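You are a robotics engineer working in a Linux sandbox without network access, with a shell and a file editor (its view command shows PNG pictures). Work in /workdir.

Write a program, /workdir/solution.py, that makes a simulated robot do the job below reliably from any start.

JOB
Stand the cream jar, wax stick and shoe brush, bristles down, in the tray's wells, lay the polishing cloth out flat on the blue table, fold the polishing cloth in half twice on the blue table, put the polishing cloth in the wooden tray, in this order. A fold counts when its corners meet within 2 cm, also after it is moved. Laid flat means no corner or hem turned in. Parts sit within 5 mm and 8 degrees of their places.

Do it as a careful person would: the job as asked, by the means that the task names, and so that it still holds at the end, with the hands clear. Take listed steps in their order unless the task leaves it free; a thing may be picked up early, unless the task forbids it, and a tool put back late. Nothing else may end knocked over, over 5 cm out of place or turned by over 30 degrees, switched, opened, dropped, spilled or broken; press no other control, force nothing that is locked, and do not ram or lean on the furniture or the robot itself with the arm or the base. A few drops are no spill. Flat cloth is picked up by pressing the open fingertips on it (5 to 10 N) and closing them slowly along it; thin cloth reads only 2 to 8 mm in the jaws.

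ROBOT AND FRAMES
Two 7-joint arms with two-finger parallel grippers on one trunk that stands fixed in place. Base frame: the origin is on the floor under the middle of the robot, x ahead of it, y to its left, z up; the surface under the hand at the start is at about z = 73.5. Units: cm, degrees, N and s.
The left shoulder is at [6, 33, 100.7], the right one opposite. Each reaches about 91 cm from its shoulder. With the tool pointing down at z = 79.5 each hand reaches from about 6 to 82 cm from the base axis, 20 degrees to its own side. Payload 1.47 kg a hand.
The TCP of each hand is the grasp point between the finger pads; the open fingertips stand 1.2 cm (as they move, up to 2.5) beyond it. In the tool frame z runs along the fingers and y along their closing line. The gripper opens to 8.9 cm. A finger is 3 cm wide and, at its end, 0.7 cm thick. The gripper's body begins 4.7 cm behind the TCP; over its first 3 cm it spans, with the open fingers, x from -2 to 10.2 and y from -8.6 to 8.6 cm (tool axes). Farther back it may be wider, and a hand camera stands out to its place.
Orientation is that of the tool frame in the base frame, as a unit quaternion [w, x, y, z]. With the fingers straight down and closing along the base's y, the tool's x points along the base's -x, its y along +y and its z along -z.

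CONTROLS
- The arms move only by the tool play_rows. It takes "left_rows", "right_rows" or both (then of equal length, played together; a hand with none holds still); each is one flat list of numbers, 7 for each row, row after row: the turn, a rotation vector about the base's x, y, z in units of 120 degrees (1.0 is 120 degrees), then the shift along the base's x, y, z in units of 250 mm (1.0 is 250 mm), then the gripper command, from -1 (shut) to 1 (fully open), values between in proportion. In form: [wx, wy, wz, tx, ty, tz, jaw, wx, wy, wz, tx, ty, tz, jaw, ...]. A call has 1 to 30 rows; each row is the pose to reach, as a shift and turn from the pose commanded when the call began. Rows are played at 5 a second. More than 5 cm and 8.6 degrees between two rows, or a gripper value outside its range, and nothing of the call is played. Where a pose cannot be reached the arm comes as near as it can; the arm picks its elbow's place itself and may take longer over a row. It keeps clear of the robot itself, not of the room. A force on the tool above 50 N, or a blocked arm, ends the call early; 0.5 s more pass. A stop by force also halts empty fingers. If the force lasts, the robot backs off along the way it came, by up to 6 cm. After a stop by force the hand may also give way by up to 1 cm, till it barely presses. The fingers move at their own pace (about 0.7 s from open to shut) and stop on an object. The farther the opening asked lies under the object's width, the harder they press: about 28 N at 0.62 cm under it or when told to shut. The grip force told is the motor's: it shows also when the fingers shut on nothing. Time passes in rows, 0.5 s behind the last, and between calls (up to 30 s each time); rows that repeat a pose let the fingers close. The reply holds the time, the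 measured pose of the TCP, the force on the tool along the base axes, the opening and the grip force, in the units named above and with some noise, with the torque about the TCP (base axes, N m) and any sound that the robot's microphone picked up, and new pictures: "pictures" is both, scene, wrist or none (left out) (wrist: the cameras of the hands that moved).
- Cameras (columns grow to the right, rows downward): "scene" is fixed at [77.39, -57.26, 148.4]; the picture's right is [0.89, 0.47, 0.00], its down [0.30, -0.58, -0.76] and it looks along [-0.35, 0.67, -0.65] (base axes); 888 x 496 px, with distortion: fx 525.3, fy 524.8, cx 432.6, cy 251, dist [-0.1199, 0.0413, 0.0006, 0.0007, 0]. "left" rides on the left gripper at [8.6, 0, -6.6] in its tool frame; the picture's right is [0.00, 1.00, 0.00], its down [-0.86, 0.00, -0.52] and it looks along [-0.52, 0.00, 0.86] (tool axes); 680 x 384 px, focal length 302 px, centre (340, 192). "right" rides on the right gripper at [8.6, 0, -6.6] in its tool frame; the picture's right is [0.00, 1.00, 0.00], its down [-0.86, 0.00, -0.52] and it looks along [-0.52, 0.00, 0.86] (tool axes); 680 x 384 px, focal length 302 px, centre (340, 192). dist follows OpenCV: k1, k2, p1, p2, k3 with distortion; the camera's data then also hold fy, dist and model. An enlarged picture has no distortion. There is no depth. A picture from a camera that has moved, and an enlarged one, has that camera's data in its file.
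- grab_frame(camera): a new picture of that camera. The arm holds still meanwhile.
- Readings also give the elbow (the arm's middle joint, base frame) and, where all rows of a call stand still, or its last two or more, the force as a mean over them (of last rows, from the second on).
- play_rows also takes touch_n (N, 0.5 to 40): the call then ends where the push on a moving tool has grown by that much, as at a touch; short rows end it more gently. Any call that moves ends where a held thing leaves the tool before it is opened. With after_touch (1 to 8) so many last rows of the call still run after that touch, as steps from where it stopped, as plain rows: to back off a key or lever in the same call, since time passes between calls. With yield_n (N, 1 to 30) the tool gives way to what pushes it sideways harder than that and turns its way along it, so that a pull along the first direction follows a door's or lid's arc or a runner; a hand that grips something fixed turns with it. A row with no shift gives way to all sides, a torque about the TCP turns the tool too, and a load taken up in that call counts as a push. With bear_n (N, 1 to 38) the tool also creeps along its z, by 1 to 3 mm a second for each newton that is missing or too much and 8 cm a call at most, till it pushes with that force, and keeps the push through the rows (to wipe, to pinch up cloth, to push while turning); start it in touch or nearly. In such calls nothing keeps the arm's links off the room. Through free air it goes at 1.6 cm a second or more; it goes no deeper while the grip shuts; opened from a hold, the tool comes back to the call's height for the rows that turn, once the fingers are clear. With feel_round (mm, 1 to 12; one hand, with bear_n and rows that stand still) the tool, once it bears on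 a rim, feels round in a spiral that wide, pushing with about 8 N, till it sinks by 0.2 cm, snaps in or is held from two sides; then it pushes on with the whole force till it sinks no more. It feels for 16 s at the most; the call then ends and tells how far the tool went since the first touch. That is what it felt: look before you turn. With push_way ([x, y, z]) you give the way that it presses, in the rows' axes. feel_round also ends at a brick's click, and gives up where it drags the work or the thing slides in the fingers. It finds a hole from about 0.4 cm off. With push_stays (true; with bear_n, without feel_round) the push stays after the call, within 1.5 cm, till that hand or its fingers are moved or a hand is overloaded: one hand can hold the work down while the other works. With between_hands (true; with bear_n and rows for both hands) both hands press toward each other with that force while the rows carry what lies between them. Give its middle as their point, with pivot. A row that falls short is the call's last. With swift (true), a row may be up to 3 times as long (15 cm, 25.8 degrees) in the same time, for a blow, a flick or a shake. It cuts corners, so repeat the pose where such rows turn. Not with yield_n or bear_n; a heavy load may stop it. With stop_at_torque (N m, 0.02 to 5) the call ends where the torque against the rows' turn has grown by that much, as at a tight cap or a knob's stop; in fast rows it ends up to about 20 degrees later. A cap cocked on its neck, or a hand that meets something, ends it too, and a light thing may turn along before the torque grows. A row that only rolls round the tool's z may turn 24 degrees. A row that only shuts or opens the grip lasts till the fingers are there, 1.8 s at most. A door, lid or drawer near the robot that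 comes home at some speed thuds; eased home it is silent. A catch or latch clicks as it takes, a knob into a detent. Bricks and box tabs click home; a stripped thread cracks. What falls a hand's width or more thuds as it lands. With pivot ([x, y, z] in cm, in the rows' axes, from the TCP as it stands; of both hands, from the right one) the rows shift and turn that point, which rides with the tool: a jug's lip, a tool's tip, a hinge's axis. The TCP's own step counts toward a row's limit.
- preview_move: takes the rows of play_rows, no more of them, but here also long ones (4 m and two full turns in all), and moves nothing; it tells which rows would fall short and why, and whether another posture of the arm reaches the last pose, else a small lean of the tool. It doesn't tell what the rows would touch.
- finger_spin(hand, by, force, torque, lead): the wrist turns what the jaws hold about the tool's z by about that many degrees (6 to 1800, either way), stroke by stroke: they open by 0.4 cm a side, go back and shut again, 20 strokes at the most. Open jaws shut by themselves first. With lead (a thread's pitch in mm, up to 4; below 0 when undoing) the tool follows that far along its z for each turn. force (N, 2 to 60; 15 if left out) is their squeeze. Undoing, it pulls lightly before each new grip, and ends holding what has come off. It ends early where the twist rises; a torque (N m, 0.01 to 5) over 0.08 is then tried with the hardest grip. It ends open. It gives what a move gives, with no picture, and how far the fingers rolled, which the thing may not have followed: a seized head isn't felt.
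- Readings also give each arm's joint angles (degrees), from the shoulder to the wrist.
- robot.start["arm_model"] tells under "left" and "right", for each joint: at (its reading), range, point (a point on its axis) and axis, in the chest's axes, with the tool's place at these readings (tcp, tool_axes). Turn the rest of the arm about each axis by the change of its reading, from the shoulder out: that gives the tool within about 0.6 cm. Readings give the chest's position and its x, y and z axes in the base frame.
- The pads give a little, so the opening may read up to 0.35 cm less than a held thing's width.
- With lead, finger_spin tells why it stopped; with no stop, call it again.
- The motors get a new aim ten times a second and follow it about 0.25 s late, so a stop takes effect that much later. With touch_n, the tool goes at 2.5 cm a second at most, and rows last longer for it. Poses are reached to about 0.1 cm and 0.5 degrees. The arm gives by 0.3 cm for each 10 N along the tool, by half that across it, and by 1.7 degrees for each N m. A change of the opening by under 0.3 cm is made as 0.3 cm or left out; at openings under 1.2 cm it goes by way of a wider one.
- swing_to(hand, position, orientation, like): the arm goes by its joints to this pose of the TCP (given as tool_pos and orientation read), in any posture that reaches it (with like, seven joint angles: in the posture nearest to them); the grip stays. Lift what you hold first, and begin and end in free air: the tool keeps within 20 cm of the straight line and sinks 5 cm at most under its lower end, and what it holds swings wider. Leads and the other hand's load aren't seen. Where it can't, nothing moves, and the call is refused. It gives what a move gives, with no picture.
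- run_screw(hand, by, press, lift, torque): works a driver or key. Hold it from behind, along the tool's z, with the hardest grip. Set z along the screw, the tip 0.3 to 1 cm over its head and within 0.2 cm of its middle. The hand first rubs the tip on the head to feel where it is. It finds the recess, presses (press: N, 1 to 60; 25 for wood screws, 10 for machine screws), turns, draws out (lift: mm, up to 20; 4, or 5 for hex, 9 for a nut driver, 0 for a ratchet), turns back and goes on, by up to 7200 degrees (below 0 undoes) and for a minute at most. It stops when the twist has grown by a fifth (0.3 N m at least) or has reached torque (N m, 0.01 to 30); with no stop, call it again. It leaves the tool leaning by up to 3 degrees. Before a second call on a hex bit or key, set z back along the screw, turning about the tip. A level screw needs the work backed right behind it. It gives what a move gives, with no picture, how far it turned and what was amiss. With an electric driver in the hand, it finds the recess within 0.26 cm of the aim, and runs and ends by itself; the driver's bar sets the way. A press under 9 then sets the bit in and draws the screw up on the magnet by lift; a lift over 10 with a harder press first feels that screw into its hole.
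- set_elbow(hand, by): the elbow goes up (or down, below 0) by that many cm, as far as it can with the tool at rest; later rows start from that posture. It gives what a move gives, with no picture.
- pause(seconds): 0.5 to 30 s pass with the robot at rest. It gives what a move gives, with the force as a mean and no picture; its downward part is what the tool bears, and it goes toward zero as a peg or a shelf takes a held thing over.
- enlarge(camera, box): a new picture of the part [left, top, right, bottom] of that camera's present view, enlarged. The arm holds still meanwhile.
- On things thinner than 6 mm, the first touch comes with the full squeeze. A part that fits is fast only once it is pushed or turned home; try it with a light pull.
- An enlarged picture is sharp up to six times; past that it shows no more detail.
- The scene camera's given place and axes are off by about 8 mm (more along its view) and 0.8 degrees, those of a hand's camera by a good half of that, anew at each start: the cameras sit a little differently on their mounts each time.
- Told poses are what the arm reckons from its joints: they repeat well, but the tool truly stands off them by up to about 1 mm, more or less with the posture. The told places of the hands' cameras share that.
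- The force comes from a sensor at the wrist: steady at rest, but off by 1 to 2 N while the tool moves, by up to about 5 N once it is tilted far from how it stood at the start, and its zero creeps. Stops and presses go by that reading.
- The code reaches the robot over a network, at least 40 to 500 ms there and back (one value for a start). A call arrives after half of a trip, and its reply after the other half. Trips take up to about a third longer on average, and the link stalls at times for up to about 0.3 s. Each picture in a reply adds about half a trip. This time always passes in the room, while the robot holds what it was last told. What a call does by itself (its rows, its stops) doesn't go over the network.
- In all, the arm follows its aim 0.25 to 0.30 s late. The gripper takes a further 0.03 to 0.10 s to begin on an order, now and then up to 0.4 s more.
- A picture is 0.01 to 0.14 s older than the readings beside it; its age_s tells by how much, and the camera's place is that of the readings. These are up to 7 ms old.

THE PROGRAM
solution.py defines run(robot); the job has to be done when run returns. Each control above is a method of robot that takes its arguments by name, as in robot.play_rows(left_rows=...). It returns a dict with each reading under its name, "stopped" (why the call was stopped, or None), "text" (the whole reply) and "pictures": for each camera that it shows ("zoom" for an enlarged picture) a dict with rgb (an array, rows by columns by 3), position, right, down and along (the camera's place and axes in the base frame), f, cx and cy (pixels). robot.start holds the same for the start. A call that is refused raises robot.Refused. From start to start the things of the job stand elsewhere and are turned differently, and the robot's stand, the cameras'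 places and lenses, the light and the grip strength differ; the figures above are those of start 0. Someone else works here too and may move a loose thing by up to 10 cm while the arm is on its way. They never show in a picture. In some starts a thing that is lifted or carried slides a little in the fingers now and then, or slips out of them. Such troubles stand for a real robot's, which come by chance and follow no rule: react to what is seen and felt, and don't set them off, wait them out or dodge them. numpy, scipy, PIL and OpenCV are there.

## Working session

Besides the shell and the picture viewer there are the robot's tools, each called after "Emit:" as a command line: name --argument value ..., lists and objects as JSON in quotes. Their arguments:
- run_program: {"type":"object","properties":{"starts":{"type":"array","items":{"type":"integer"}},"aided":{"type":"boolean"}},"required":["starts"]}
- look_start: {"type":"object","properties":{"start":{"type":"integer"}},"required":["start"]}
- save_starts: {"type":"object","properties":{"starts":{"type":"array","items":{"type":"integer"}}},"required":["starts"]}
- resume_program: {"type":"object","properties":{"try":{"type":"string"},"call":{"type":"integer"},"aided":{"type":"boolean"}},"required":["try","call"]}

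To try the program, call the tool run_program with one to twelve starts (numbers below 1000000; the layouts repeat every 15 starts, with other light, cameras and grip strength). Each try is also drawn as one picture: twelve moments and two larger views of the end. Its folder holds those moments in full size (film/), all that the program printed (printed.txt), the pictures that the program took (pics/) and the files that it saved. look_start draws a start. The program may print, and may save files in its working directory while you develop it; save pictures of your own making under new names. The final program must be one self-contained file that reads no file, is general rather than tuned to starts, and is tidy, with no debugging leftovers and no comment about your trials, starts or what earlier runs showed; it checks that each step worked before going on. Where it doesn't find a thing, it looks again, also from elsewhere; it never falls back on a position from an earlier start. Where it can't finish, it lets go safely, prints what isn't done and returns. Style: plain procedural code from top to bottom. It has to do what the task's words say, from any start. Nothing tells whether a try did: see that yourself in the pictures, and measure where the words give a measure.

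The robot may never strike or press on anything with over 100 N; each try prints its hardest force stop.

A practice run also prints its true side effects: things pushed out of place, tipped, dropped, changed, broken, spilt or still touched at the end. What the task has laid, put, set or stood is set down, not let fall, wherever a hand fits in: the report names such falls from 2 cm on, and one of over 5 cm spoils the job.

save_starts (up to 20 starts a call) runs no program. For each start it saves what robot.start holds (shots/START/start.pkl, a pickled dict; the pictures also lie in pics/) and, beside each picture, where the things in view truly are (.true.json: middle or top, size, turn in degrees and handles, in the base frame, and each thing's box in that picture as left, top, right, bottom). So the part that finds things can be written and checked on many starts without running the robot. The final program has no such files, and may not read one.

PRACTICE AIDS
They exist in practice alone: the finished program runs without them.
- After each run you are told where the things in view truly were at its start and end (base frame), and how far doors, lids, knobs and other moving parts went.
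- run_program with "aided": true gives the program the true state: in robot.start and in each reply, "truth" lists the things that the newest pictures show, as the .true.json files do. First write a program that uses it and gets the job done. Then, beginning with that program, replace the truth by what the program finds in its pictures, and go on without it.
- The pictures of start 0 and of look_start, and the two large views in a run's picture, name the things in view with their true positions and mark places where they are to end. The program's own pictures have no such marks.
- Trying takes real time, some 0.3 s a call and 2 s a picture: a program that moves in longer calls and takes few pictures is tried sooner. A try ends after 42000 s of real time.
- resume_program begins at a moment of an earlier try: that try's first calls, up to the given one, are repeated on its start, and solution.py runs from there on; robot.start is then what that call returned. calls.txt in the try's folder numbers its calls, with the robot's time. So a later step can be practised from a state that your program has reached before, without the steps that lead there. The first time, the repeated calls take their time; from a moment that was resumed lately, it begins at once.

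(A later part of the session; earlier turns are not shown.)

```bash
cd /workdir && cat src/b_vision.py
```

```text
# ---------------------------------------------------------------- cameras

def take_picture(hand):
    """A picture from a hand's camera, with what is needed to measure in it."""
    reply = S["robot"].grab_frame(camera=hand)
    S['calls'] = S.get('calls', 0) + 1; S['truth'] = reply.get('truth', [])  #DBG
    return prepare(reply["pictures"][hand], hand, opening(hand))


def prepare(raw, hand, width):
    rgb = np.ascontiguousarray(raw["rgb"])
    picture = {"hand": hand, "width": width, "rgb": rgb, "f": raw["f"],
               "centre": np.array([raw["cx"], raw["cy"]]) - 0.5,
               "told_place": np.array(raw["position"], float),
               "told_axes": np.array([raw["right"], raw["down"], raw["along"]], float)}
    picture["log"] = np.log(cv2.GaussianBlur(rgb.astype(np.float32), (0, 0), 0.8) + 12)
    picture["clear"] = ~finger_mask(picture)
    picture['n'] = S.get('calls', 0)  #DBG
    return picture


def camera_of(picture, mount=None):
    """The camera's place and axes, corrected for how it sits on its mount."""
    mount = S["mount"][picture["hand"]] if mount is None else mount
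    turn = Rotation.from_rotvec(np.radians(mount[3:])).as_matrix()
    return picture["told_place"] + mount[:3] @ picture["told_axes"], turn @ picture["told_axes"]


def project(picture, points, mount=None):
    place, axes = camera_of(picture, mount)
    seen = (np.asarray(points) - place) @ axes.T
    return seen[..., :2] / np.maximum(seen[..., 2:], 0.1) * picture["f"] + picture["centre"]


def on_level(picture, pixels, height):
    """Where the rays through these pixels meet the level at this height over the table."""
    place, axes = camera_of(picture)
    flat = (np.asarray(pixels, float) - picture["centre"]) / picture["f"]
    rays = flat @ axes[:2] + axes[2]
    return place + rays * (S["z"] + height - place[2]) / np.minimum(rays[..., 2:], -0.05)


def sample(image, pixels):
    """The image's values at these pixels; zero outside it."""
    grid = np.asarray(pixels, np.float32).reshape(-1, pixels.shape[-2], 2)
    values = cv2.remap(np.asarray(image, np.float32), grid, None, cv2.INTER_LINEAR)
    return values.reshape(pixels.shape[:-1] + image.shape[2:])


def hull_mask(picture, points, grow=0):
    mask = np.zeros(picture["rgb"].shape[:2], np.uint8)
    pixels = np.clip(project(picture, points), -3000, 3000)
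    cv2.fillConvexPoly(mask, cv2.convexHull(np.round(pixels).astype(np.int32)), 1)
    return (cv2.dilate(mask, np.ones((2 * grow + 1,) * 2, np.uint8)) if grow else mask) > 0


def finger_mask(picture):
    """The pixels that the camera's own fingers may cover."""
    right, down, along = picture["told_axes"]
    sin, cos = np.sin(np.radians(CAMERA_PITCH)), np.cos(np.radians(CAMERA_PITCH))
    axes = np.array([-cos * down - sin * along, right, cos * along - sin * down])
    half, tip = picture["width"] / 2, tip_length(picture["width"])
    mask = np.zeros(picture["rgb"].shape[:2], bool)
    for side in (-1, 1):
        finger = np.array([[x, side * (half + y), tip - back] for x in (-1.5, 1.45)
                           for back, thick in ((0.1, 0.6), (1.5, 1.1), (5.0, 1.9), (6.2, 2.6)) for y in (0, thick)])
        mask |= hull_mask(picture, picture["told_place"] + (finger - CAMERA_IN_TOOL) @ axes,
                          grow=4 if S["mount"][picture["hand"]].any() else 16)
    return mask


def view_pose(xy, height, heading=0.0, slant=0.0):
    """The pose whose camera looks at this spot from this height, slanting back by so much."""
    lean = (CAMERA_PITCH - slant) * way(heading)
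    place = at_height(np.asarray(xy[:2]) + height * np.tan(np.radians(slant)) * way(heading), height)
    return pose(place - tool_axes(heading, lean) @ CAMERA_IN_TOOL, heading, lean)


def hues(picture):
    """Per pixel: how much redder than green, and how much greener than blue."""
    log = picture["log"]
    return log[..., 0] - log[..., 1], log[..., 1] - log[..., 2]


def measure_cast(picture):
    """The camera's colour cast, from how the lit blue table looks in it."""
    warm, yellow = hues(picture)
    blue = picture["clear"] & (warm < -0.07) & (yellow < 0.12)
    if blue.sum() < 3000:
        return np.zeros(2)
    lit = blue & (picture["log"][..., 2] >= np.percentile(picture["log"][..., 2][blue], 60))
    return (np.array([np.median(warm[lit]), np.median(yellow[lit])]) - [-0.23, -0.12]) * [0.4, 0.9]


def colours(picture):
    """Masks of the blue table, the yellow cloth, red, wood and pale things."""
    if "blue" not in picture:
        cast = S["cast"][picture["hand"]]
        warm, yellow = (hue - part for hue, part in zip(hues(picture), cast))
        clear = picture["clear"]
        picture["blue"] = clear & (warm < -0.035) & (yellow < 0.25)
        picture["red"] = clear & (warm > 0.12) & (warm - yellow > 0.2)
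        picture["cloth"] = clear & (yellow > 0.45 + 0.45 * np.maximum(warm, 0))
        picture["glaring"] = clear & (picture["log"][..., 1] > 5.35) & (warm < 0.09)
        picture["not blue"] = clear & ((yellow > 0.24) | (picture["log"][..., 0] > 5.3) & (warm + yellow > 0.03))
        rest = clear & ~picture["blue"] & ~picture["cloth"] & ~picture["red"]
        picture["pale"] = rest & (warm < 0.13) & (yellow < 0.36) & (picture["log"][..., 1] > 4.2)
        picture["wood"] = rest & (warm > 0.04) & (yellow > 0.14)
    return picture


def find_edges(picture, points, tangents, reach):
    """Look across a model's edge for the picture's edge: its pixels, normals and strength."""
    pixels = project(picture, points)
    along = unit(project(picture, points + 0.05 * tangents) - pixels)
    normals = along[:, ::-1] * [1, -1]
    steps = np.arange(-reach - 1.0, reach + 1.01, 0.5)
    lines = pixels[:, None] + normals[:, None] * steps[:, None]
    profile = sum(sample(picture["log"], lines + k * along[:, None]) for k in (-1.5, 0, 1.5)) / 3
    slope = np.diff(np.exp(profile / 2), axis=1)
    grey = slope.mean(2, keepdims=True)
    slope = np.hypot(grey[..., 0], 1.5 * length(slope - grey))
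    middles = (steps[1:] + steps[:-1]) / 2
    peaks = (slope[:, 1:-1] >= slope[:, :-2]) & (slope[:, 1:-1] >= slope[:, 2:])
    best = np.argmax(peaks * slope[:, 1:-1] * np.exp(-0.7 * (middles[1:-1] / reach) ** 2), axis=1) + 1
    before, peak, after = (slope[np.arange(len(best)), best + k] for k in (-1, 0, 1))
    offset = middles[best] + 0.25 * np.clip((after - before) / np.maximum(2 * peak - before - after, 1e-6), -1, 1)
    seen = sample(picture["clear"], lines).min(1) > 0.99
    strength = np.clip((peak - 0.04) / 0.12, 0, 1) * peaks.any(1)
    return pixels + normals * offset[:, None], normals, np.where(seen, strength, -1.0)


# ---------------------------------------------------------------- table and tray

def outline(corners, spacing):
    """Points along a closed polygon, with its direction at each."""
    points, tangents = [], []
    for a, b in zip(corners, np.roll(corners, -1, 0)):
        count = max(1, int(round(length(b - a) / spacing)))
        points += [a + (b - a) * (i + 0.5) / count for i in range(count)]
        tangents += [unit(b - a)] * count
    return np.array(points), np.array(tangents)


def tray_rims():
    rims = [outline(rectangle((0, 0), TRAY_SIZE), 1.0), outline(rectangle(BAY_MIDDLE, (BAY_SIZE,) * 2), 1.0),
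            outline(rectangle(WELLS["shoe brush"], (3.8, 8.9)), 0.5),
            outline(circle(WELLS["cream jar"], 2.37), 1.0), outline(circle(WELLS["wax stick"], 1.27, 16), 1.0)]
    return [np.pad(np.vstack(part), ((0, 0), (0, 1))) for part in zip(*rims)]


def on_tray(points, height=TRAY_HEIGHT, tray=None):
    """Base coordinates of points that are given along the tray's own axes."""
    x, y, turn = S["tray"] if tray is None else tray
    points = np.asarray(points, float)[..., :2]
    return points @ about(UP, turn).T[:2] + [x, y, S["z"] + height]


def map_points(low, high, cell, height):
    xs, ys = np.arange(low[0], high[0], cell), np.arange(low[1], high[1], cell)
    return np.stack(np.broadcast_arrays(xs[:, None], ys[None], S["z"] + height), -1)


def search_tray(pictures):
    """The tray's rough place and turn: where its rims meet the most edges."""
    cell = 0.25
    grid = map_points((25, -55), (95, 55), cell, TRAY_HEIGHT)
    slopes, seen = 0.0, 0.0
    for picture in pictures:
        pixels = project(picture, grid)
        clear = ndimage.minimum_filter(sample(picture["clear"], pixels), 7) > 0.99
        level = cv2.GaussianBlur(sample(picture["log"][..., 0], pixels), (0, 0), 1.0)
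        slope = np.stack(np.gradient(level), -1)
        slopes = slopes + slope / np.hypot(length(slope), 0.04)[..., None] * clear[..., None]
        seen = seen + clear
    slopes = slopes / np.maximum(seen, 1)[..., None]
    points, tangents = tray_rims()
    outside = np.abs(points[:, :2] / TRAY_SIZE).max(1) > 0.499
    best = (-np.inf, None)
    for turn in np.arange(-180, 180, 2.0):
        spin = about(UP, turn)[:2, :2]
        cells = np.round(points[:, :2] @ spin.T / cell).astype(int) + 70
        normals = (tangents[:, [1, 0]] * [1, -1]) @ spin.T * np.where(outside, -1, 1)[:, None]
        kernel = np.zeros((141, 141, 2), np.float32)
        np.add.at(kernel, tuple(cells.T), normals)
        score = sum(cv2.filter2D(slopes[..., k].astype(np.float32), -1, kernel[..., k],
                                 borderType=cv2.BORDER_CONSTANT) for k in (0, 1))
        if score.max() > best[0]:
            best = (score.max(), [*grid[np.unravel_index(score.argmax(), score.shape)][:2], turn])
    note('search_tray', best[0] / len(points), np.array(best[1]))  #DBG
    return np.array(best[1])


def fit_tray(pictures, tray, calibrate=False, reaches=(6, 4, 2.5, 2)):
    """Refine the tray's place, and the cameras' mounts if asked; also tells the share that fits."""
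    points, tangents = tray_rims()
    hands = sorted({picture["hand"] for picture in pictures}) if calibrate else []
    start = np.concatenate([tray, *[S["mount"][hand] for hand in hands]])
    values = start.copy()

    def misfit(trial):
        mounts = {hand: trial[3 + 6 * i:9 + 6 * i] for i, hand in enumerate(hands)}
        rims = on_tray(points, tray=trial[:3])
        errors = [((project(picture, rims, mounts.get(picture["hand"])) - found) * normals).sum(1)
                  * np.maximum(strength, 0) for picture, (found, normals, strength) in zip(pictures, edges)]
        return np.concatenate([*errors, 0.1 * (trial[:3] - start[:3]), trial[3:]])

    for reach in reaches:
        rims, turned = on_tray(points, tray=values[:3]), tangents @ about(UP, values[2]).T
        edges = [find_edges(picture, rims, turned, reach) for picture in pictures]
        values = least_squares(misfit, values, loss="cauchy", f_scale=reach / 4, max_nfev=12).x
        S["mount"].update({hand: values[3 + 6 * i:9 + 6 * i] for i, hand in enumerate(hands)})
    strength = np.concatenate([edge[2] for edge in edges])
    fits = (np.abs(misfit(values)[:len(strength)]) < 1.0) & (strength > 0.5)
    return values[:3], fits.sum() / max((strength >= 0).sum(), 40)


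def measure_table(pictures):
    """The blue table's lowest and highest x and y."""
    grid = map_points((20, -70), (105, 70), 0.4, 0.0)
    blue = np.any([sample(colours(picture)["blue"], project(picture, grid)) > 0.5 for picture in pictures], 0)
    labels, count = ndimage.label(ndimage.binary_opening(blue, iterations=2))
    if not count:
        return None
    spots = grid[labels == np.argmax(np.bincount(labels[labels > 0]))][:, :2]
    return np.percentile(spots, [0.1, 99.9], axis=0) + [[-0.2], [0.2]]


def near_edge(pictures):
    """The x of the table's near edge, as exactly as these pictures show it."""
    x, ys = S["table"][0][0], np.arange(S["table"][0][1] + 3, S["table"][1][1] - 3, 0.5)
    for reach in (14, 3):
        points, spots = np.stack(np.broadcast_arrays(x, ys, S["z"]), -1), []
        for picture in pictures:
            found, _, strength = find_edges(picture, points, np.array([0.0, 1.0, 0.0]), reach)
            spots += list(on_level(picture, found[strength > 0.5], 0.0)[:, 0])
        x = np.median(spots) if len(spots) > 20 else x
    note('near edge', x, len(spots))  #DBG
    return x


# ---------------------------------------------------------------- finding the three things
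# A thing's frame is (middle of its foot, its axes).

def rounded_block(size, radius, low, high):
    corners = rectangle((0, 0), np.array(size) - 2 * radius)
    return np.vstack([lathe((0.4 * radius, low), (radius, low + 0.6 * radius), (radius, high - radius),
                            (0.75 * radius, high - 0.3 * radius), (0.1 * radius, high))[::2] + [*corner, 0]
                      for corner in corners])


# The convex parts of each thing, from the top down; the colour is that of the part named by "tinted".
THINGS = {
    "cream jar": {"width": 4.4, "span": 4.4, "height": 4.0, "grip": 3.1, "colour": "pale", "tinted": 0,
                  "parts": [lathe((2.25, 3.95)), lathe((2.2, 0.0), (2.25, 3.95))]},
    "wax stick": {"width": 2.2, "span": 2.2, "height": 5.8, "grip": 3.0, "colour": "red", "tinted": 1,
                  "parts": [lathe((0.93, 3.9), (0.93, 5.2), (0.58, 5.8)), lathe((1.1, 0.0), (1.1, 3.9))]},
    "shoe brush": {"width": 3.4, "span": 8.5, "height": 3.5, "grip": 2.8, "colour": "wood", "tinted": 0,
                   "parts": [rounded_block((8.5, 3.43), 0.6, 1.7, 3.5),
                             np.vstack([np.c_[rectangle((0, 0), (7.9, 2.9)), [z] * 4] for z in (0.0, 1.7)])]},
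}


def placed(points, frame):
    return frame[0] + np.asarray(points) @ frame[1].T


def middle_of(name, frame):
    return placed(UP * THINGS[name]["height"] / 2, frame)


def silhouette(picture, points, count=48):
    """Points along the outline of a convex body as this picture shows it, with directions."""
    order = cv2.convexHull(project(picture, points).astype(np.float32), returnPoints=False)[:, 0]
    corners = points[np.append(order, order[0])]
    run = np.append(0, np.cumsum(length(np.diff(project(picture, corners), axis=0))))
    marks = (np.arange(count) + 0.5) * run[-1] / count
    side = np.clip(np.searchsorted(run, marks) - 1, 0, len(order) - 1)
    share = ((marks - run[side]) / np.maximum(run[side + 1] - run[side], 1e-6))[:, None]
    return corners[side] * (1 - share) + corners[side + 1] * share, unit(corners[side + 1] - corners[side])


def appearance(name, picture, frame, hidden=0.0):
    """The thing's visible edges, as points and directions, and the pixels that should have its colour."""
    covered, edges, masks = np.zeros_like(picture["clear"]), [], []
    for part in THINGS[name]["parts"]:
        body = placed(np.maximum(part, [-9, -9, hidden]), frame)
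        points, tangents = silhouette(picture, body)
        edges.append(np.c_[points, tangents][sample(covered, project(picture, points)) < 0.5])
        masks.append(hull_mask(picture, body) & ~covered & picture["clear"])
        covered |= hull_mask(picture, body, grow=1)
    return *np.hsplit(np.vstack(edges), 2), masks[THINGS[name]["tinted"]]


def agreement(name, picture, frame, hidden=0.0):
    """How well the picture shows the thing at this frame, by edges all round it and by colour: 0 to 1."""
    points, tangents, tinted = appearance(name, picture, frame, hidden)
    middle, pixels = middle_of(name, frame), project(picture, points)
    tolerance = max(1.4, 0.08 * picture["f"] / length(middle - picture["told_place"]))
    found, _, strength = find_edges(picture, points, tangents, tolerance + 1)
    fits = (length(found - pixels) < tolerance) & (strength > 0.4)
    sectors = np.floor(np.arctan2(*(pixels - pixels.mean(0)).T) * 4 / np.pi) % 8
    shares = sorted(fits[own].mean() for own in [(sectors == k) & (strength >= 0) for k in range(8)] if own.sum() > 1)
    if len(shares) < 3:
        return 0.0
    coloured = colours(picture)[THINGS[name]["colour"]][tinted].sum() / max(tinted.sum(), 10)
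    return (np.mean(shares) + np.mean(shares[:(len(shares) + 1) // 3])) / 2 * min(1.0, 0.15 + coloured / 0.5)


def fit_thing(name, pictures, frame, shifts, turns=(), slack=0.8, hidden=0.0):
    """Move a thing's frame along and about these axes till its outline fits; also tells how well."""
    shifts, turns = np.reshape(shifts, (-1, 3)), np.reshape(turns, (-1, 3))
    middle = middle_of(name, frame)

    def moved(values):
        turn = Rotation.from_rotvec(values[len(shifts):] @ turns / 4).as_matrix()
        return middle + values[:len(shifts)] @ shifts + turn @ (frame[0] - middle), turn @ frame[1]

    def misfit(values):
        trial = moved(values)
        return np.concatenate([((project(picture, placed(own, trial)) - found) * normals).sum(1)
                               * np.maximum(strength, 0)
                               for picture, own, found, normals, strength in edges] + [0.6 * values])

    values = np.zeros(len(shifts) + len(turns))
    scale = max(picture["f"] / length(middle - picture["told_place"]) for picture in pictures)
    for reach in np.maximum(np.array([1, 0.7, 0.4, 0.2, 0.1]) * slack * scale, 2.0):
        current, edges = moved(values), []
        for picture in pictures:
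            points, tangents, _ = appearance(name, picture, current, hidden)
            edges.append((picture, (points - current[0]) @ current[1], *find_edges(picture, points, tangents, reach)))
        values = least_squares(misfit, values, loss="cauchy", f_scale=reach / 4, max_nfev=6).x
    return moved(values), np.mean([agreement(name, picture, moved(values), hidden) for picture in pictures])


def fit_standing(name, pictures, frame, slacks=(0.3, 0.9), hidden=0.0):
    turns = [UP] if name == "shoe brush" else []
    return max((fit_thing(name, pictures, frame, np.eye(3)[:2], turns, slack, hidden) for slack in slacks),
               key=lambda fit: fit[1])


def over_tray(points, margin=0.0, middle=(0.0, 0.0), size=TRAY_SIZE):
    local = (np.asarray(points)[..., :2] - S["tray"][:2]) @ about(UP, S["tray"][2])[:2, :2]
    return (np.abs(local - middle) < np.array(size) / 2 + margin).all(-1)


def over_bay(points, margin=0.0):
    return over_tray(points, margin, BAY_MIDDLE, BAY_SIZE)


def over_table(points, margin=0.0):
    xy = np.asarray(points)[..., :2]
    return ((xy > S["table"][0] - margin) & (xy < S["table"][1] + margin)).all(-1)


def standing_guesses(name, picture):
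    """Frames at which the thing may stand on the table, by its colour and the outline of its top."""
    thing, cell = THINGS[name], 0.2
    mask = colours(picture)[thing["colour"]]
    if name == "wax stick":
        count, _, stats, middles = cv2.connectedComponentsWithStats(mask.astype(np.uint8))
        spots = [on_level(picture, middles[i], 1.8) for i in range(1, count) if stats[i, 4] >= 8]
        return [(at_height(spot, 0), np.eye(3)) for spot in spots if over_table(spot, np.array([0, 4]))][:6]
    grid = map_points(S["table"][0] - 10, S["table"][1] + 10, cell, thing["height"] - 0.2)
    pixels = project(picture, grid)
    level = cv2.GaussianBlur(sample(picture["log"], pixels), (0, 0), 0.8)
    down, across = np.gradient(level, axis=(0, 1))
    tensor = np.stack([(down * down).sum(-1), (down * across).sum(-1), (across * across).sum(-1)], -1)
    tensor = (tensor / (tensor[..., :1] + tensor[..., 2:] + 0.006)).astype(np.float32)
    inside = sample(mask, pixels)
    top = circle((0, 0), 2.2, 40) if name == "cream jar" else rectangle((0, 0), (8.4, 3.3))
    scores, turns = [], np.arange(0, 180, 6.0 if name == "shoe brush" else 180.0)
    for turn in turns:
        corners = top @ about(UP, turn)[:2, :2].T
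        points, tangents = outline(corners, 0.3)
        rim, body = np.zeros((51, 51, 3), np.float32), np.zeros((51, 51), np.float32)
        np.add.at(rim, tuple(np.round(points / cell).astype(int).T + 25),
                  np.c_[tangents[:, 1] ** 2, -2 * tangents[:, 0] * tangents[:, 1], tangents[:, 0] ** 2])
        cv2.fillConvexPoly(body, np.round(0.8 * corners[:, ::-1] / cell).astype(np.int32) + 25, 1.0)
        edge = sum(cv2.filter2D(tensor[..., k], -1, rim[..., k]) for k in range(3)) / len(points)
        scores.append(edge * cv2.filter2D(inside, -1, body / body.sum()))
    score = np.max(scores, 0) * (over_table(grid, np.array([-1, 5])) & ~over_tray(grid))
    peaks = np.argwhere((score == ndimage.maximum_filter(score, 15)) & (score > 0.2))
    peaks = sorted(map(tuple, peaks), key=lambda peak: -score[peak])[:3]
    return [(at_height(grid[peak], 0), about(UP, turns[np.argmax([s[peak] for s in scores])])) for peak in peaks]


def in_view(picture, point, margin=15):
    pixel = project(picture, point)
    size = np.array(picture["clear"].shape[::-1])
    return bool((pixel > margin).all() and (pixel < size - margin).all()
                and picture["clear"][int(pixel[1]), int(pixel[0])])


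def search_thing(name, pictures, least=0.33):
    """The frame of the thing where these pictures show it best, or None."""
    found = []
    for picture in pictures:
        for guess in standing_guesses(name, picture):
            frame, quality = fit_standing(name, [picture], guess)
            others = [other for other in pictures if other is not picture and in_view(other, middle_of(name, frame))]
            if others and quality > 0.3:
                quality = 0.6 * quality + 0.4 * fit_standing(name, others, frame, [0.5])[1]
            misses = sum(length(spot - frame[0]) < 2.0 for spot in S["misses"])
            found += [(frame, quality - 0.1 * ~over_table(frame[0]) - 0.15 * misses)] if quality > least else []
    note('search', name, *[(f[0][:2], round(float(q), 2)) for f, q in found])  #DBG
    return max(found, key=lambda fit: fit[1], default=[None])[0]
```

```bash
cd /workdir && cat src/c_items.py
```

```text
# ---------------------------------------------------------------- getting to know the place

def look_down():
    """Pictures of the whole table from above, one from each hand."""
    move({hand: [raised(hand, 18.0), view_pose((62.0, SIDE[hand] * 20.0), 42.0)] for hand in HANDS},
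         step=4.8, widths=dict.fromkeys(HANDS, FULL_OPEN), settle=2)
    for hand in HANDS:
        S["posture"].setdefault(hand, list(S["now"][hand + "_joint angles"]))
        unwind(hand)
    return [take_picture(hand) for hand in HANDS]


def free_spot(pictures, near, radius):
    """The spot closest to this one with so much bare blue table all round it, or None."""
    grid = map_points(*S["table"], 0.5, 0.0)
    blue = np.any([sample(colours(picture)["blue"], project(picture, grid)) > 0.5 for picture in pictures], 0)
    room = 0.5 * ndimage.distance_transform_edt(np.pad(ndimage.median_filter(blue, 3), 1))[1:-1, 1:-1]
    spots = grid[room >= radius][:, :2]
    return spots[np.argmin(length(spots - near))] if len(spots) else None


def feel_table(spot):
    """Measure the table's height by touching it."""
    travel({"right": pose(at_height(spot, 6.0), 0.0)})
    if touch_down("right", 8.0):
        S["now"] = S["robot"].pause(seconds=0.5)
        S["z"] = tcp("right")[2] - tip_length(FULL_OPEN) - 0.03 * max(force("right")[2], 0.0)
    note('table z', S["z"], force("right"))  #DBG


def survey():
    """Find the table and the tray, and see how the cameras sit on the hands."""
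    move({hand: [raised(hand, 30.0), pose(at_height((46.0, SIDE[hand] * 25.0), 33.0), 0.0)] for hand in HANDS},
         step=4.8, settle=0)
    pictures = look_down()
    S["cast"] = {picture["hand"]: measure_cast(picture) for picture in pictures}
    S["table"] = measure_table(pictures)
    if S["table"] is None:
        return False
    spot = free_spot(pictures, (45.0, -20.0), 7.0)
    if spot is not None:
        feel_table(spot)
    S["tray"] = search_tray(pictures)
    for hand, views in (("left", [((2, -2), 18.5, -90, 10), ((1, -2), 11.0, 0, 15)]),
                        ("right", [((2, -10), 20.0, 90, 31), ((-2, -7), 11.5, 40, 20)])):
        park(OTHER[hand])
        for offset, height, heading, pitch in views:
            travel({hand: reaching(hand, at_height(S["tray"][:2] + offset, height), heading, pitch * way(heading))})
            pictures.append(take_picture(hand))
    S["tray"], quality = fit_tray(pictures, S["tray"], calibrate=True, reaches=(12, 8, 5, 3, 2, 2))
    S["table"] = measure_table(pictures[:2])
    note('survey', S["tray"], quality, S["mount"], S["table"].ravel(), S["cast"])  #DBG
    return quality > 0.3


def refresh_tray(pictures):
    """Check that the tray is where it was, else find it anew; tells whether it is seen."""
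    tray, quality = fit_tray(pictures, S["tray"])
    note('tray', tray, quality)  #DBG
    if quality < 0.45:
        tray, quality = fit_tray(pictures, search_tray(pictures), reaches=(10, 6, 4, 2.5, 2))
        note('tray anew', tray, quality)  #DBG
    if quality >= 0.45:
        S["tray"] = tray
    return quality >= 0.45


# ---------------------------------------------------------------- room among the things

def gap_to(name, frame, points):
    """The distance of each point from a thing; below zero inside it."""
    thing = THINGS[name]
    local = np.abs((points - middle_of(name, frame)) @ frame[1])
    if name == "shoe brush":
        beyond = local - np.array([thing["span"], thing["width"], thing["height"]]) / 2
    else:
        beyond = np.c_[length(local[:, :2]) - thing["width"] / 2, local[:, 2] - thing["height"] / 2]
    return length(np.maximum(beyond, 0)) + np.minimum(beyond.max(1), 0)


def clearance(points, name):
    """The least room that these points have from the tray, the other things and the surroundings."""
    gaps = [gap_to(other, frame, points) for other, frame in S["frames"].items() if other != name]
    floor = points[:, 2] - S["z"] - TRAY_HEIGHT * (over_tray(points, 0.4) & ~over_bay(points, -0.5))
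    return min(np.min(gap) for gap in [*gaps, floor + 0.6, -np.max(intrusions(points), 0)])


def in_cloth(points, pictures):
    """Which points lie before the cloth in all pictures that show them, and so may lie in it."""
    inside, seen = points[:, 2] < S["z"] + 9.0, False
    for picture in pictures:
        pixels = project(picture, points)
        shown = sample(picture["clear"], pixels) > 0.5
        inside = inside & (~shown | (sample(colours(picture)["cloth"], pixels) > 0.3))
        seen = seen | shown
    return inside & seen


# ---------------------------------------------------------------- standing the things in the wells
# A hold is a thing's frame in the axes of the tool that grips it.

def well_frame(name):
    return on_tray(WELLS[name], TRAY_FLOOR), about(UP, S["tray"][2] + 90.0)


def hold_of(frame, hand_pose):
    axes = tool_axes(*hand_pose[1:])
    return (frame[0] - hand_pose[0]) @ axes, axes.T @ frame[1]


def frame_of(hold, hand_pose):
    return in_base(hold[0], hand_pose), tool_axes(*hand_pose[1:]) @ hold[1]


def pose_for(hand, hold, frame, turn=0.0):
    """The hand's pose that brings what it holds to this frame, turned about the vertical."""
    axes = about(UP, turn) @ frame[1] @ hold[1].T
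    return pose(frame[0] - axes @ hold[0], *heading_and_lean(axes, outward(hand, frame[0])))


def squared(name, hold):
    """The hold once the closing fingers have turned and centred the thing between them."""
    axes = hold[1]
    up = unit(axes[:, 2] * [1, 0, 1])
    long = np.cross([0, 1, 0], up)
    long = long * np.sign(long @ axes[:, 0]) if name == "shoe brush" else long
    axes = np.c_[long, np.cross(up, long), up]
    grip = placed(UP * THINGS[name]["grip"], hold) * [1, 0, 1]
    return grip - up * THINGS[name]["grip"], axes


def grasp_pose(name, frame, heading, pitch, roll):
    """The pose at which the fingertips grip the thing, high enough to stay above the tray's rim."""
    lean = pitch * way(heading) + roll * way(heading + 90)
    axes, grip = tool_axes(heading, lean), placed(UP * THINGS[name]["grip"], frame)
    lowest = 2.25 if frame[1][2, 2] > 0.7 else 0.3
    depth = (grip[2] - S["z"] - lowest - 1.5 * abs(axes[2, 0])) / -axes[2, 2]
    return pose(grip + (depth - tip_length(THINGS[name]["width"])) * axes[:, 2], heading, lean)


def strain(hand, hand_pose):
    """A cost for poses near the end of the arm's reach or of the wrist's roll."""
    spare = min(spare_reach(hand, hand_pose), spare_reach(hand, shifted(hand_pose, 5 * UP)))
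    if spare < 0.4:
        return np.inf
    return max(0.0, 2.5 - spare) + max(0.0, abs(hand_pose[1] - outward(hand, hand_pose[0])) - 100) / 25


def best_turn(hand, name, hold, goal):
    """The turn of the thing at its goal that suits the hand best, with its cost."""
    width = THINGS[name]["width"] + 1.4
    points = np.vstack([finger_points(width), body_points(width)])
    options = []
    for turn in range(0, 360, 180 if name == "shoe brush" else 30):
        hand_pose = pose_for(hand, hold, goal, turn)
        room = clearance(in_base(points, hand_pose), name)
        options.append((strain(hand, hand_pose) + (np.inf if room < 0.3 else 6 * max(0.0, 0.8 - room))
                        + 0.5 * abs(way(hand_pose[1] - S["tray"][2])[0]), turn))
    return min(options)


def plan_grasp(name, frame, pictures):
    """The best hand, grasp and opening for the thing, and a spot to set it down first if need be; or None."""
    upright, best, placing = frame[1][2, 2] > 0.7, (np.inf, None), {}
    along = angle_of(frame[1][:, 0 if upright else 2])
    spot = free_spot(pictures, S["tray"][:2] + [0.0, -20.0], 7.0)
    for hand in HANDS:
        for heading in along + np.arange(0, 360, 15 if upright and name != "shoe brush" else 180):
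            heading = nearest_turn(heading, outward(hand, frame[0]))
            for pitch, roll in product(range(-30, 31, 10) if upright else (-55, -45, 45, 55), range(-20, 21, 4)):
                hand_pose = grasp_pose(name, frame, heading, pitch, roll)
                cost = strain(hand, hand_pose) + (pitch / 18) ** 2 + abs(roll) / 2
                if cost >= best[0]:
                    continue
                if (hand, pitch) not in placing:
                    hold = squared(name, hold_of(frame, hand_pose))
                    placing[hand, pitch] = best_turn(hand, name, hold, well_frame(name))[0] if upright else np.inf
                direct = abs(roll) <= 4 and placing[hand, pitch] < 8
                cost += placing[hand, pitch] if direct else np.inf if spot is None else 8
                for extra in (2.4, 1.4):
                    width = THINGS[name]["width"] + extra
                    fingers, body = (np.vstack([in_base(points, shifted(hand_pose, lift * UP)) for lift in lifts])
                                     for points, lifts in ((finger_points(width), (0, 2)), (body_points(width), (0,))))
                    room = min(clearance(fingers, name), clearance(body, name) - 0.3)
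                    pushed = np.max(intrusions(body + 8 * UP))
                    total = (cost + 2.4 - extra + (np.inf if room < 0.2 else 4 * max(0.0, 0.8 - room))
                             + 0.5 * max(pushed, 0.0)
                             + 30 * in_cloth(fingers, pictures).mean() + 10 * in_cloth(body, pictures).mean())
                    if total < best[0]:
                        best = (total, (hand, (heading, pitch, roll), width, None if direct else spot))
    note('plan', name, best)  #DBG
    return best[1]


def look_closely(hand, name, frame):
    """The thing's frame as the hand's camera now sees it, or None; also the picture."""
    picture = take_picture(hand)
    seen, quality = fit_standing(name, [picture], frame)
    note('close', name, seen[0], angle_of(seen[1][:, 0]), quality, tr(name, 'centre'), tr(name, 'yaw'))  #DBG
    if quality < 0.38:
        S["misses"].append(frame[0])
        seen = search_thing(name, [picture], least=0.6)
    return seen, picture


def pick_up(name, frame, pictures):
    """Grip the thing; gives the hand, its hold and where to set it down first, or None."""
    thing = THINGS[name]
    for _ in range(3):
        plan = plan_grasp(name, frame, pictures)
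        if plan is None:
            return None
        hand, (heading, pitch, roll), width, spot = plan
        park(OTHER[hand])
        planned = frame
        for height in (thing["height"] + 4.0, thing["height"] - 1.0):
            if name == "shoe brush":
                heading = nearest_turn(angle_of(frame[1][:, 0]), heading, 180.0)
            hover = shifted(grasp_pose(name, frame, heading, pitch, roll), height * UP)
            if height > thing["height"]:
                travel({hand: reaching(hand, *hover, spare=0.3)}, {hand: width})
            else:
                go(hand, hover, step=2.0, settle=2)
            frame, picture = look_closely(hand, name, frame)
            if frame is None:
                return None
            if length(frame[0] - planned[0]) > 1.5:
                pictures = [*pictures, picture]
                break
        else:
            break
    else:
        return None
    if name == "shoe brush":
        heading = nearest_turn(angle_of(frame[1][:, 0]), heading, 180.0)
    grasp = grasp_pose(name, frame, heading, pitch, roll)
    if go(hand, shifted(grasp, (thing["height"] - 1.5) * UP), grasp, step=0.5, touch_n=6.0) \
            and tcp(hand)[2] > grasp[0][2] + 0.5:
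        return None
    set_jaws({hand: thing["width"] - 1.0}, rows=5, wait=3)
    note('gripped', opening(hand), S["now"][hand + "_grip_force"], force(hand))  #DBG
    if not holds(hand, name):
        set_jaws({hand: width})
        return None
    gripped = frame if abs(roll) > 4 else frame_of(squared(name, hold_of(frame, pose_now(hand))), pose_now(hand))
    seen, quality = fit_thing(name, [take_picture(hand)], gripped, np.append(way(heading), 0.0), slack=0.4)
    note('hold', seen[0] - gripped[0], quality, middle_of(name, seen), tr(name, 'centre'), tr(name, 'tilt'))  #DBG
    return hand, hold_of(seen if quality > 0.45 else gripped, pose_now(hand)), spot


def holds(hand, name):
    return -0.5 < opening(hand) - THINGS[name]["width"] < 0.35


def see_hold(hand, name, hold):
    """How the thing sits in the fingers now; also the picture, with the thing masked out."""
    picture = take_picture(hand)
    axes, frame = axes_now(hand), frame_of(hold, pose_now(hand))
    same = fit_thing(name, [picture], frame, axes.T[0], slack=0.15)
    seen, quality = fit_thing(name, [picture], frame, axes.T[[0, 2]], axes.T[1], slack=0.6)
    picture["clear"] &= ~hull_mask(picture, placed(np.vstack(THINGS[name]["parts"]), frame), 10)
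    note('see_hold', 'same', same[0][0] - frame[0], same[1], 'free', seen[0] - frame[0], np.degrees(np.arcsin(seen[1][:, 2] @ axes[:, 0] - frame[1][:, 2] @ axes[:, 0])), quality, 'TRUE', np.array(tr(name, 'centre') or [0, 0, 0]) - middle_of(name, frame), tr(name, 'tilt'))  #DBG
    return hold, picture


def carry(hand, name, hold, target, pictures):
    """Lift the thing over what is in its way and bring the hand to the target; tells whether it came along."""
    start = pose_now(hand)
    foot, end = frame_of(hold, start)[0], frame_of(hold, target)[0]
    ring = circle((0, 0), THINGS[name]["span"] / 2 + 2.5, 12)
    track = (np.linspace(foot[:2], end[:2], 20)[:, None] + ring).reshape(-1, 2)
    for height in np.arange(TRAY_HEIGHT + 1.2, 11.0):
        points = np.c_[track, np.full(len(track), S["z"] + height - 0.8)]
        if clearance(points, name) > 0.3 and not in_cloth(points, pictures).any():
            break
    note('carry at', height)  #DBG
    lifted = reaching(hand, start[0] + (S["z"] + height - foot[2]) * UP, *start[1:], spare=0.3)
    over = reaching(hand, target[0] + max(0.0, S["z"] + height - end[2]) * UP, *target[1:], spare=0.3)
    return not (go(hand, lifted, step=1.5, settle=0) or not holds(hand, name)
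                or go(hand, over, target, step=2.5, settle=2) or not holds(hand, name))


def lower_into(hand, target, depth):
    """Lower the thing from this depth over the target, feeling round for the well; tells whether it is in."""
    for offset in [np.zeros(2), *circle((0, 0), 0.2, 6), *circle((0, 0), 0.4, 8)]:
        aim = shifted(target, np.append(offset, 0.0))
        go(hand, shifted(aim, depth * UP), step=1.0)
        go(hand, shifted(aim, -0.3 * UP), step=0.25, touch_n=3.0)
        note('lower', offset, tcp(hand)[2] - target[0][2], force(hand), S["now"][hand + "_torque"], opening(hand))  #DBG
        if tcp(hand)[2] - target[0][2] < 1.0:
            return True
        go(hand, shifted(pose_now(hand), 0.5 * UP), step=1.0, settle=0)
    return False


def put_in_well(hand, name, hold, pictures):
    """Carry the held thing to its well and stand it there."""
    rim = TRAY_HEIGHT - TRAY_FLOOR
    for _ in range(3):
        cost, turn = best_turn(hand, name, hold, well_frame(name))
        target = pose_for(hand, hold, well_frame(name), turn)
        if not carry(hand, name, hold, shifted(target, (rim + 1.5) * UP), pictures):
            return
        hold, picture = see_hold(hand, name, hold)
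        refresh_tray([picture])
        aim = pose_for(hand, hold, well_frame(name), turn)
        if length(aim[0] - target[0]) < 1.5 and lower_into(hand, aim, rim + 0.5):
            return


def put_on_table(hand, name, hold, spot, pictures):
    """Stand the held thing on this spot, from where it can be taken with a better grasp."""
    goal = (at_height(spot, 0.0), np.eye(3))
    target = pose_for(hand, hold, goal, best_turn(hand, name, hold, goal)[1])
    if carry(hand, name, hold, shifted(target, 2.0 * UP), pictures):
        touch_down(hand, 2.6)


def let_go(hand, width):
    set_jaws({hand: width}, rows=3)
    go(hand, raised(hand, 13.0), step=1.5)


def stands_in_well(name, pictures):
    frame, quality = fit_standing(name, pictures, well_frame(name), [0.4], hidden=2.0)
    note('in well', name, frame[0] - well_frame(name)[0], quality, tr(name, 'centre'), tr(name, 'tilt'))  #DBG
    return quality > 0.3 and length(frame[0] - well_frame(name)[0]) < 0.5


def stand_in_well(name):
    """Find the thing, carry it to its well and check that it stands there."""
    for _ in range(5):
        pictures = look_down()
        refresh_tray(pictures)
        for other in THINGS:
            frame = well_frame(other) if other in S["stood"] else search_thing(other, pictures)
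            S["frames"].pop(other, None)
            S["frames"].update({} if frame is None else {other: frame})
        if name not in S["frames"]:
            continue
        picked = pick_up(name, S["frames"][name], pictures)
        if picked is None:
            continue
        hand, hold, spot = picked
        if spot is None:
            put_in_well(hand, name, hold, pictures)
        else:
            put_on_table(hand, name, hold, spot, pictures)
        let_go(hand, THINGS[name]["width"] + 1.4)
        if spot is None and stands_in_well(name, [take_picture(hand)]):
            S["stood"].append(name)
            return True
    return False
```

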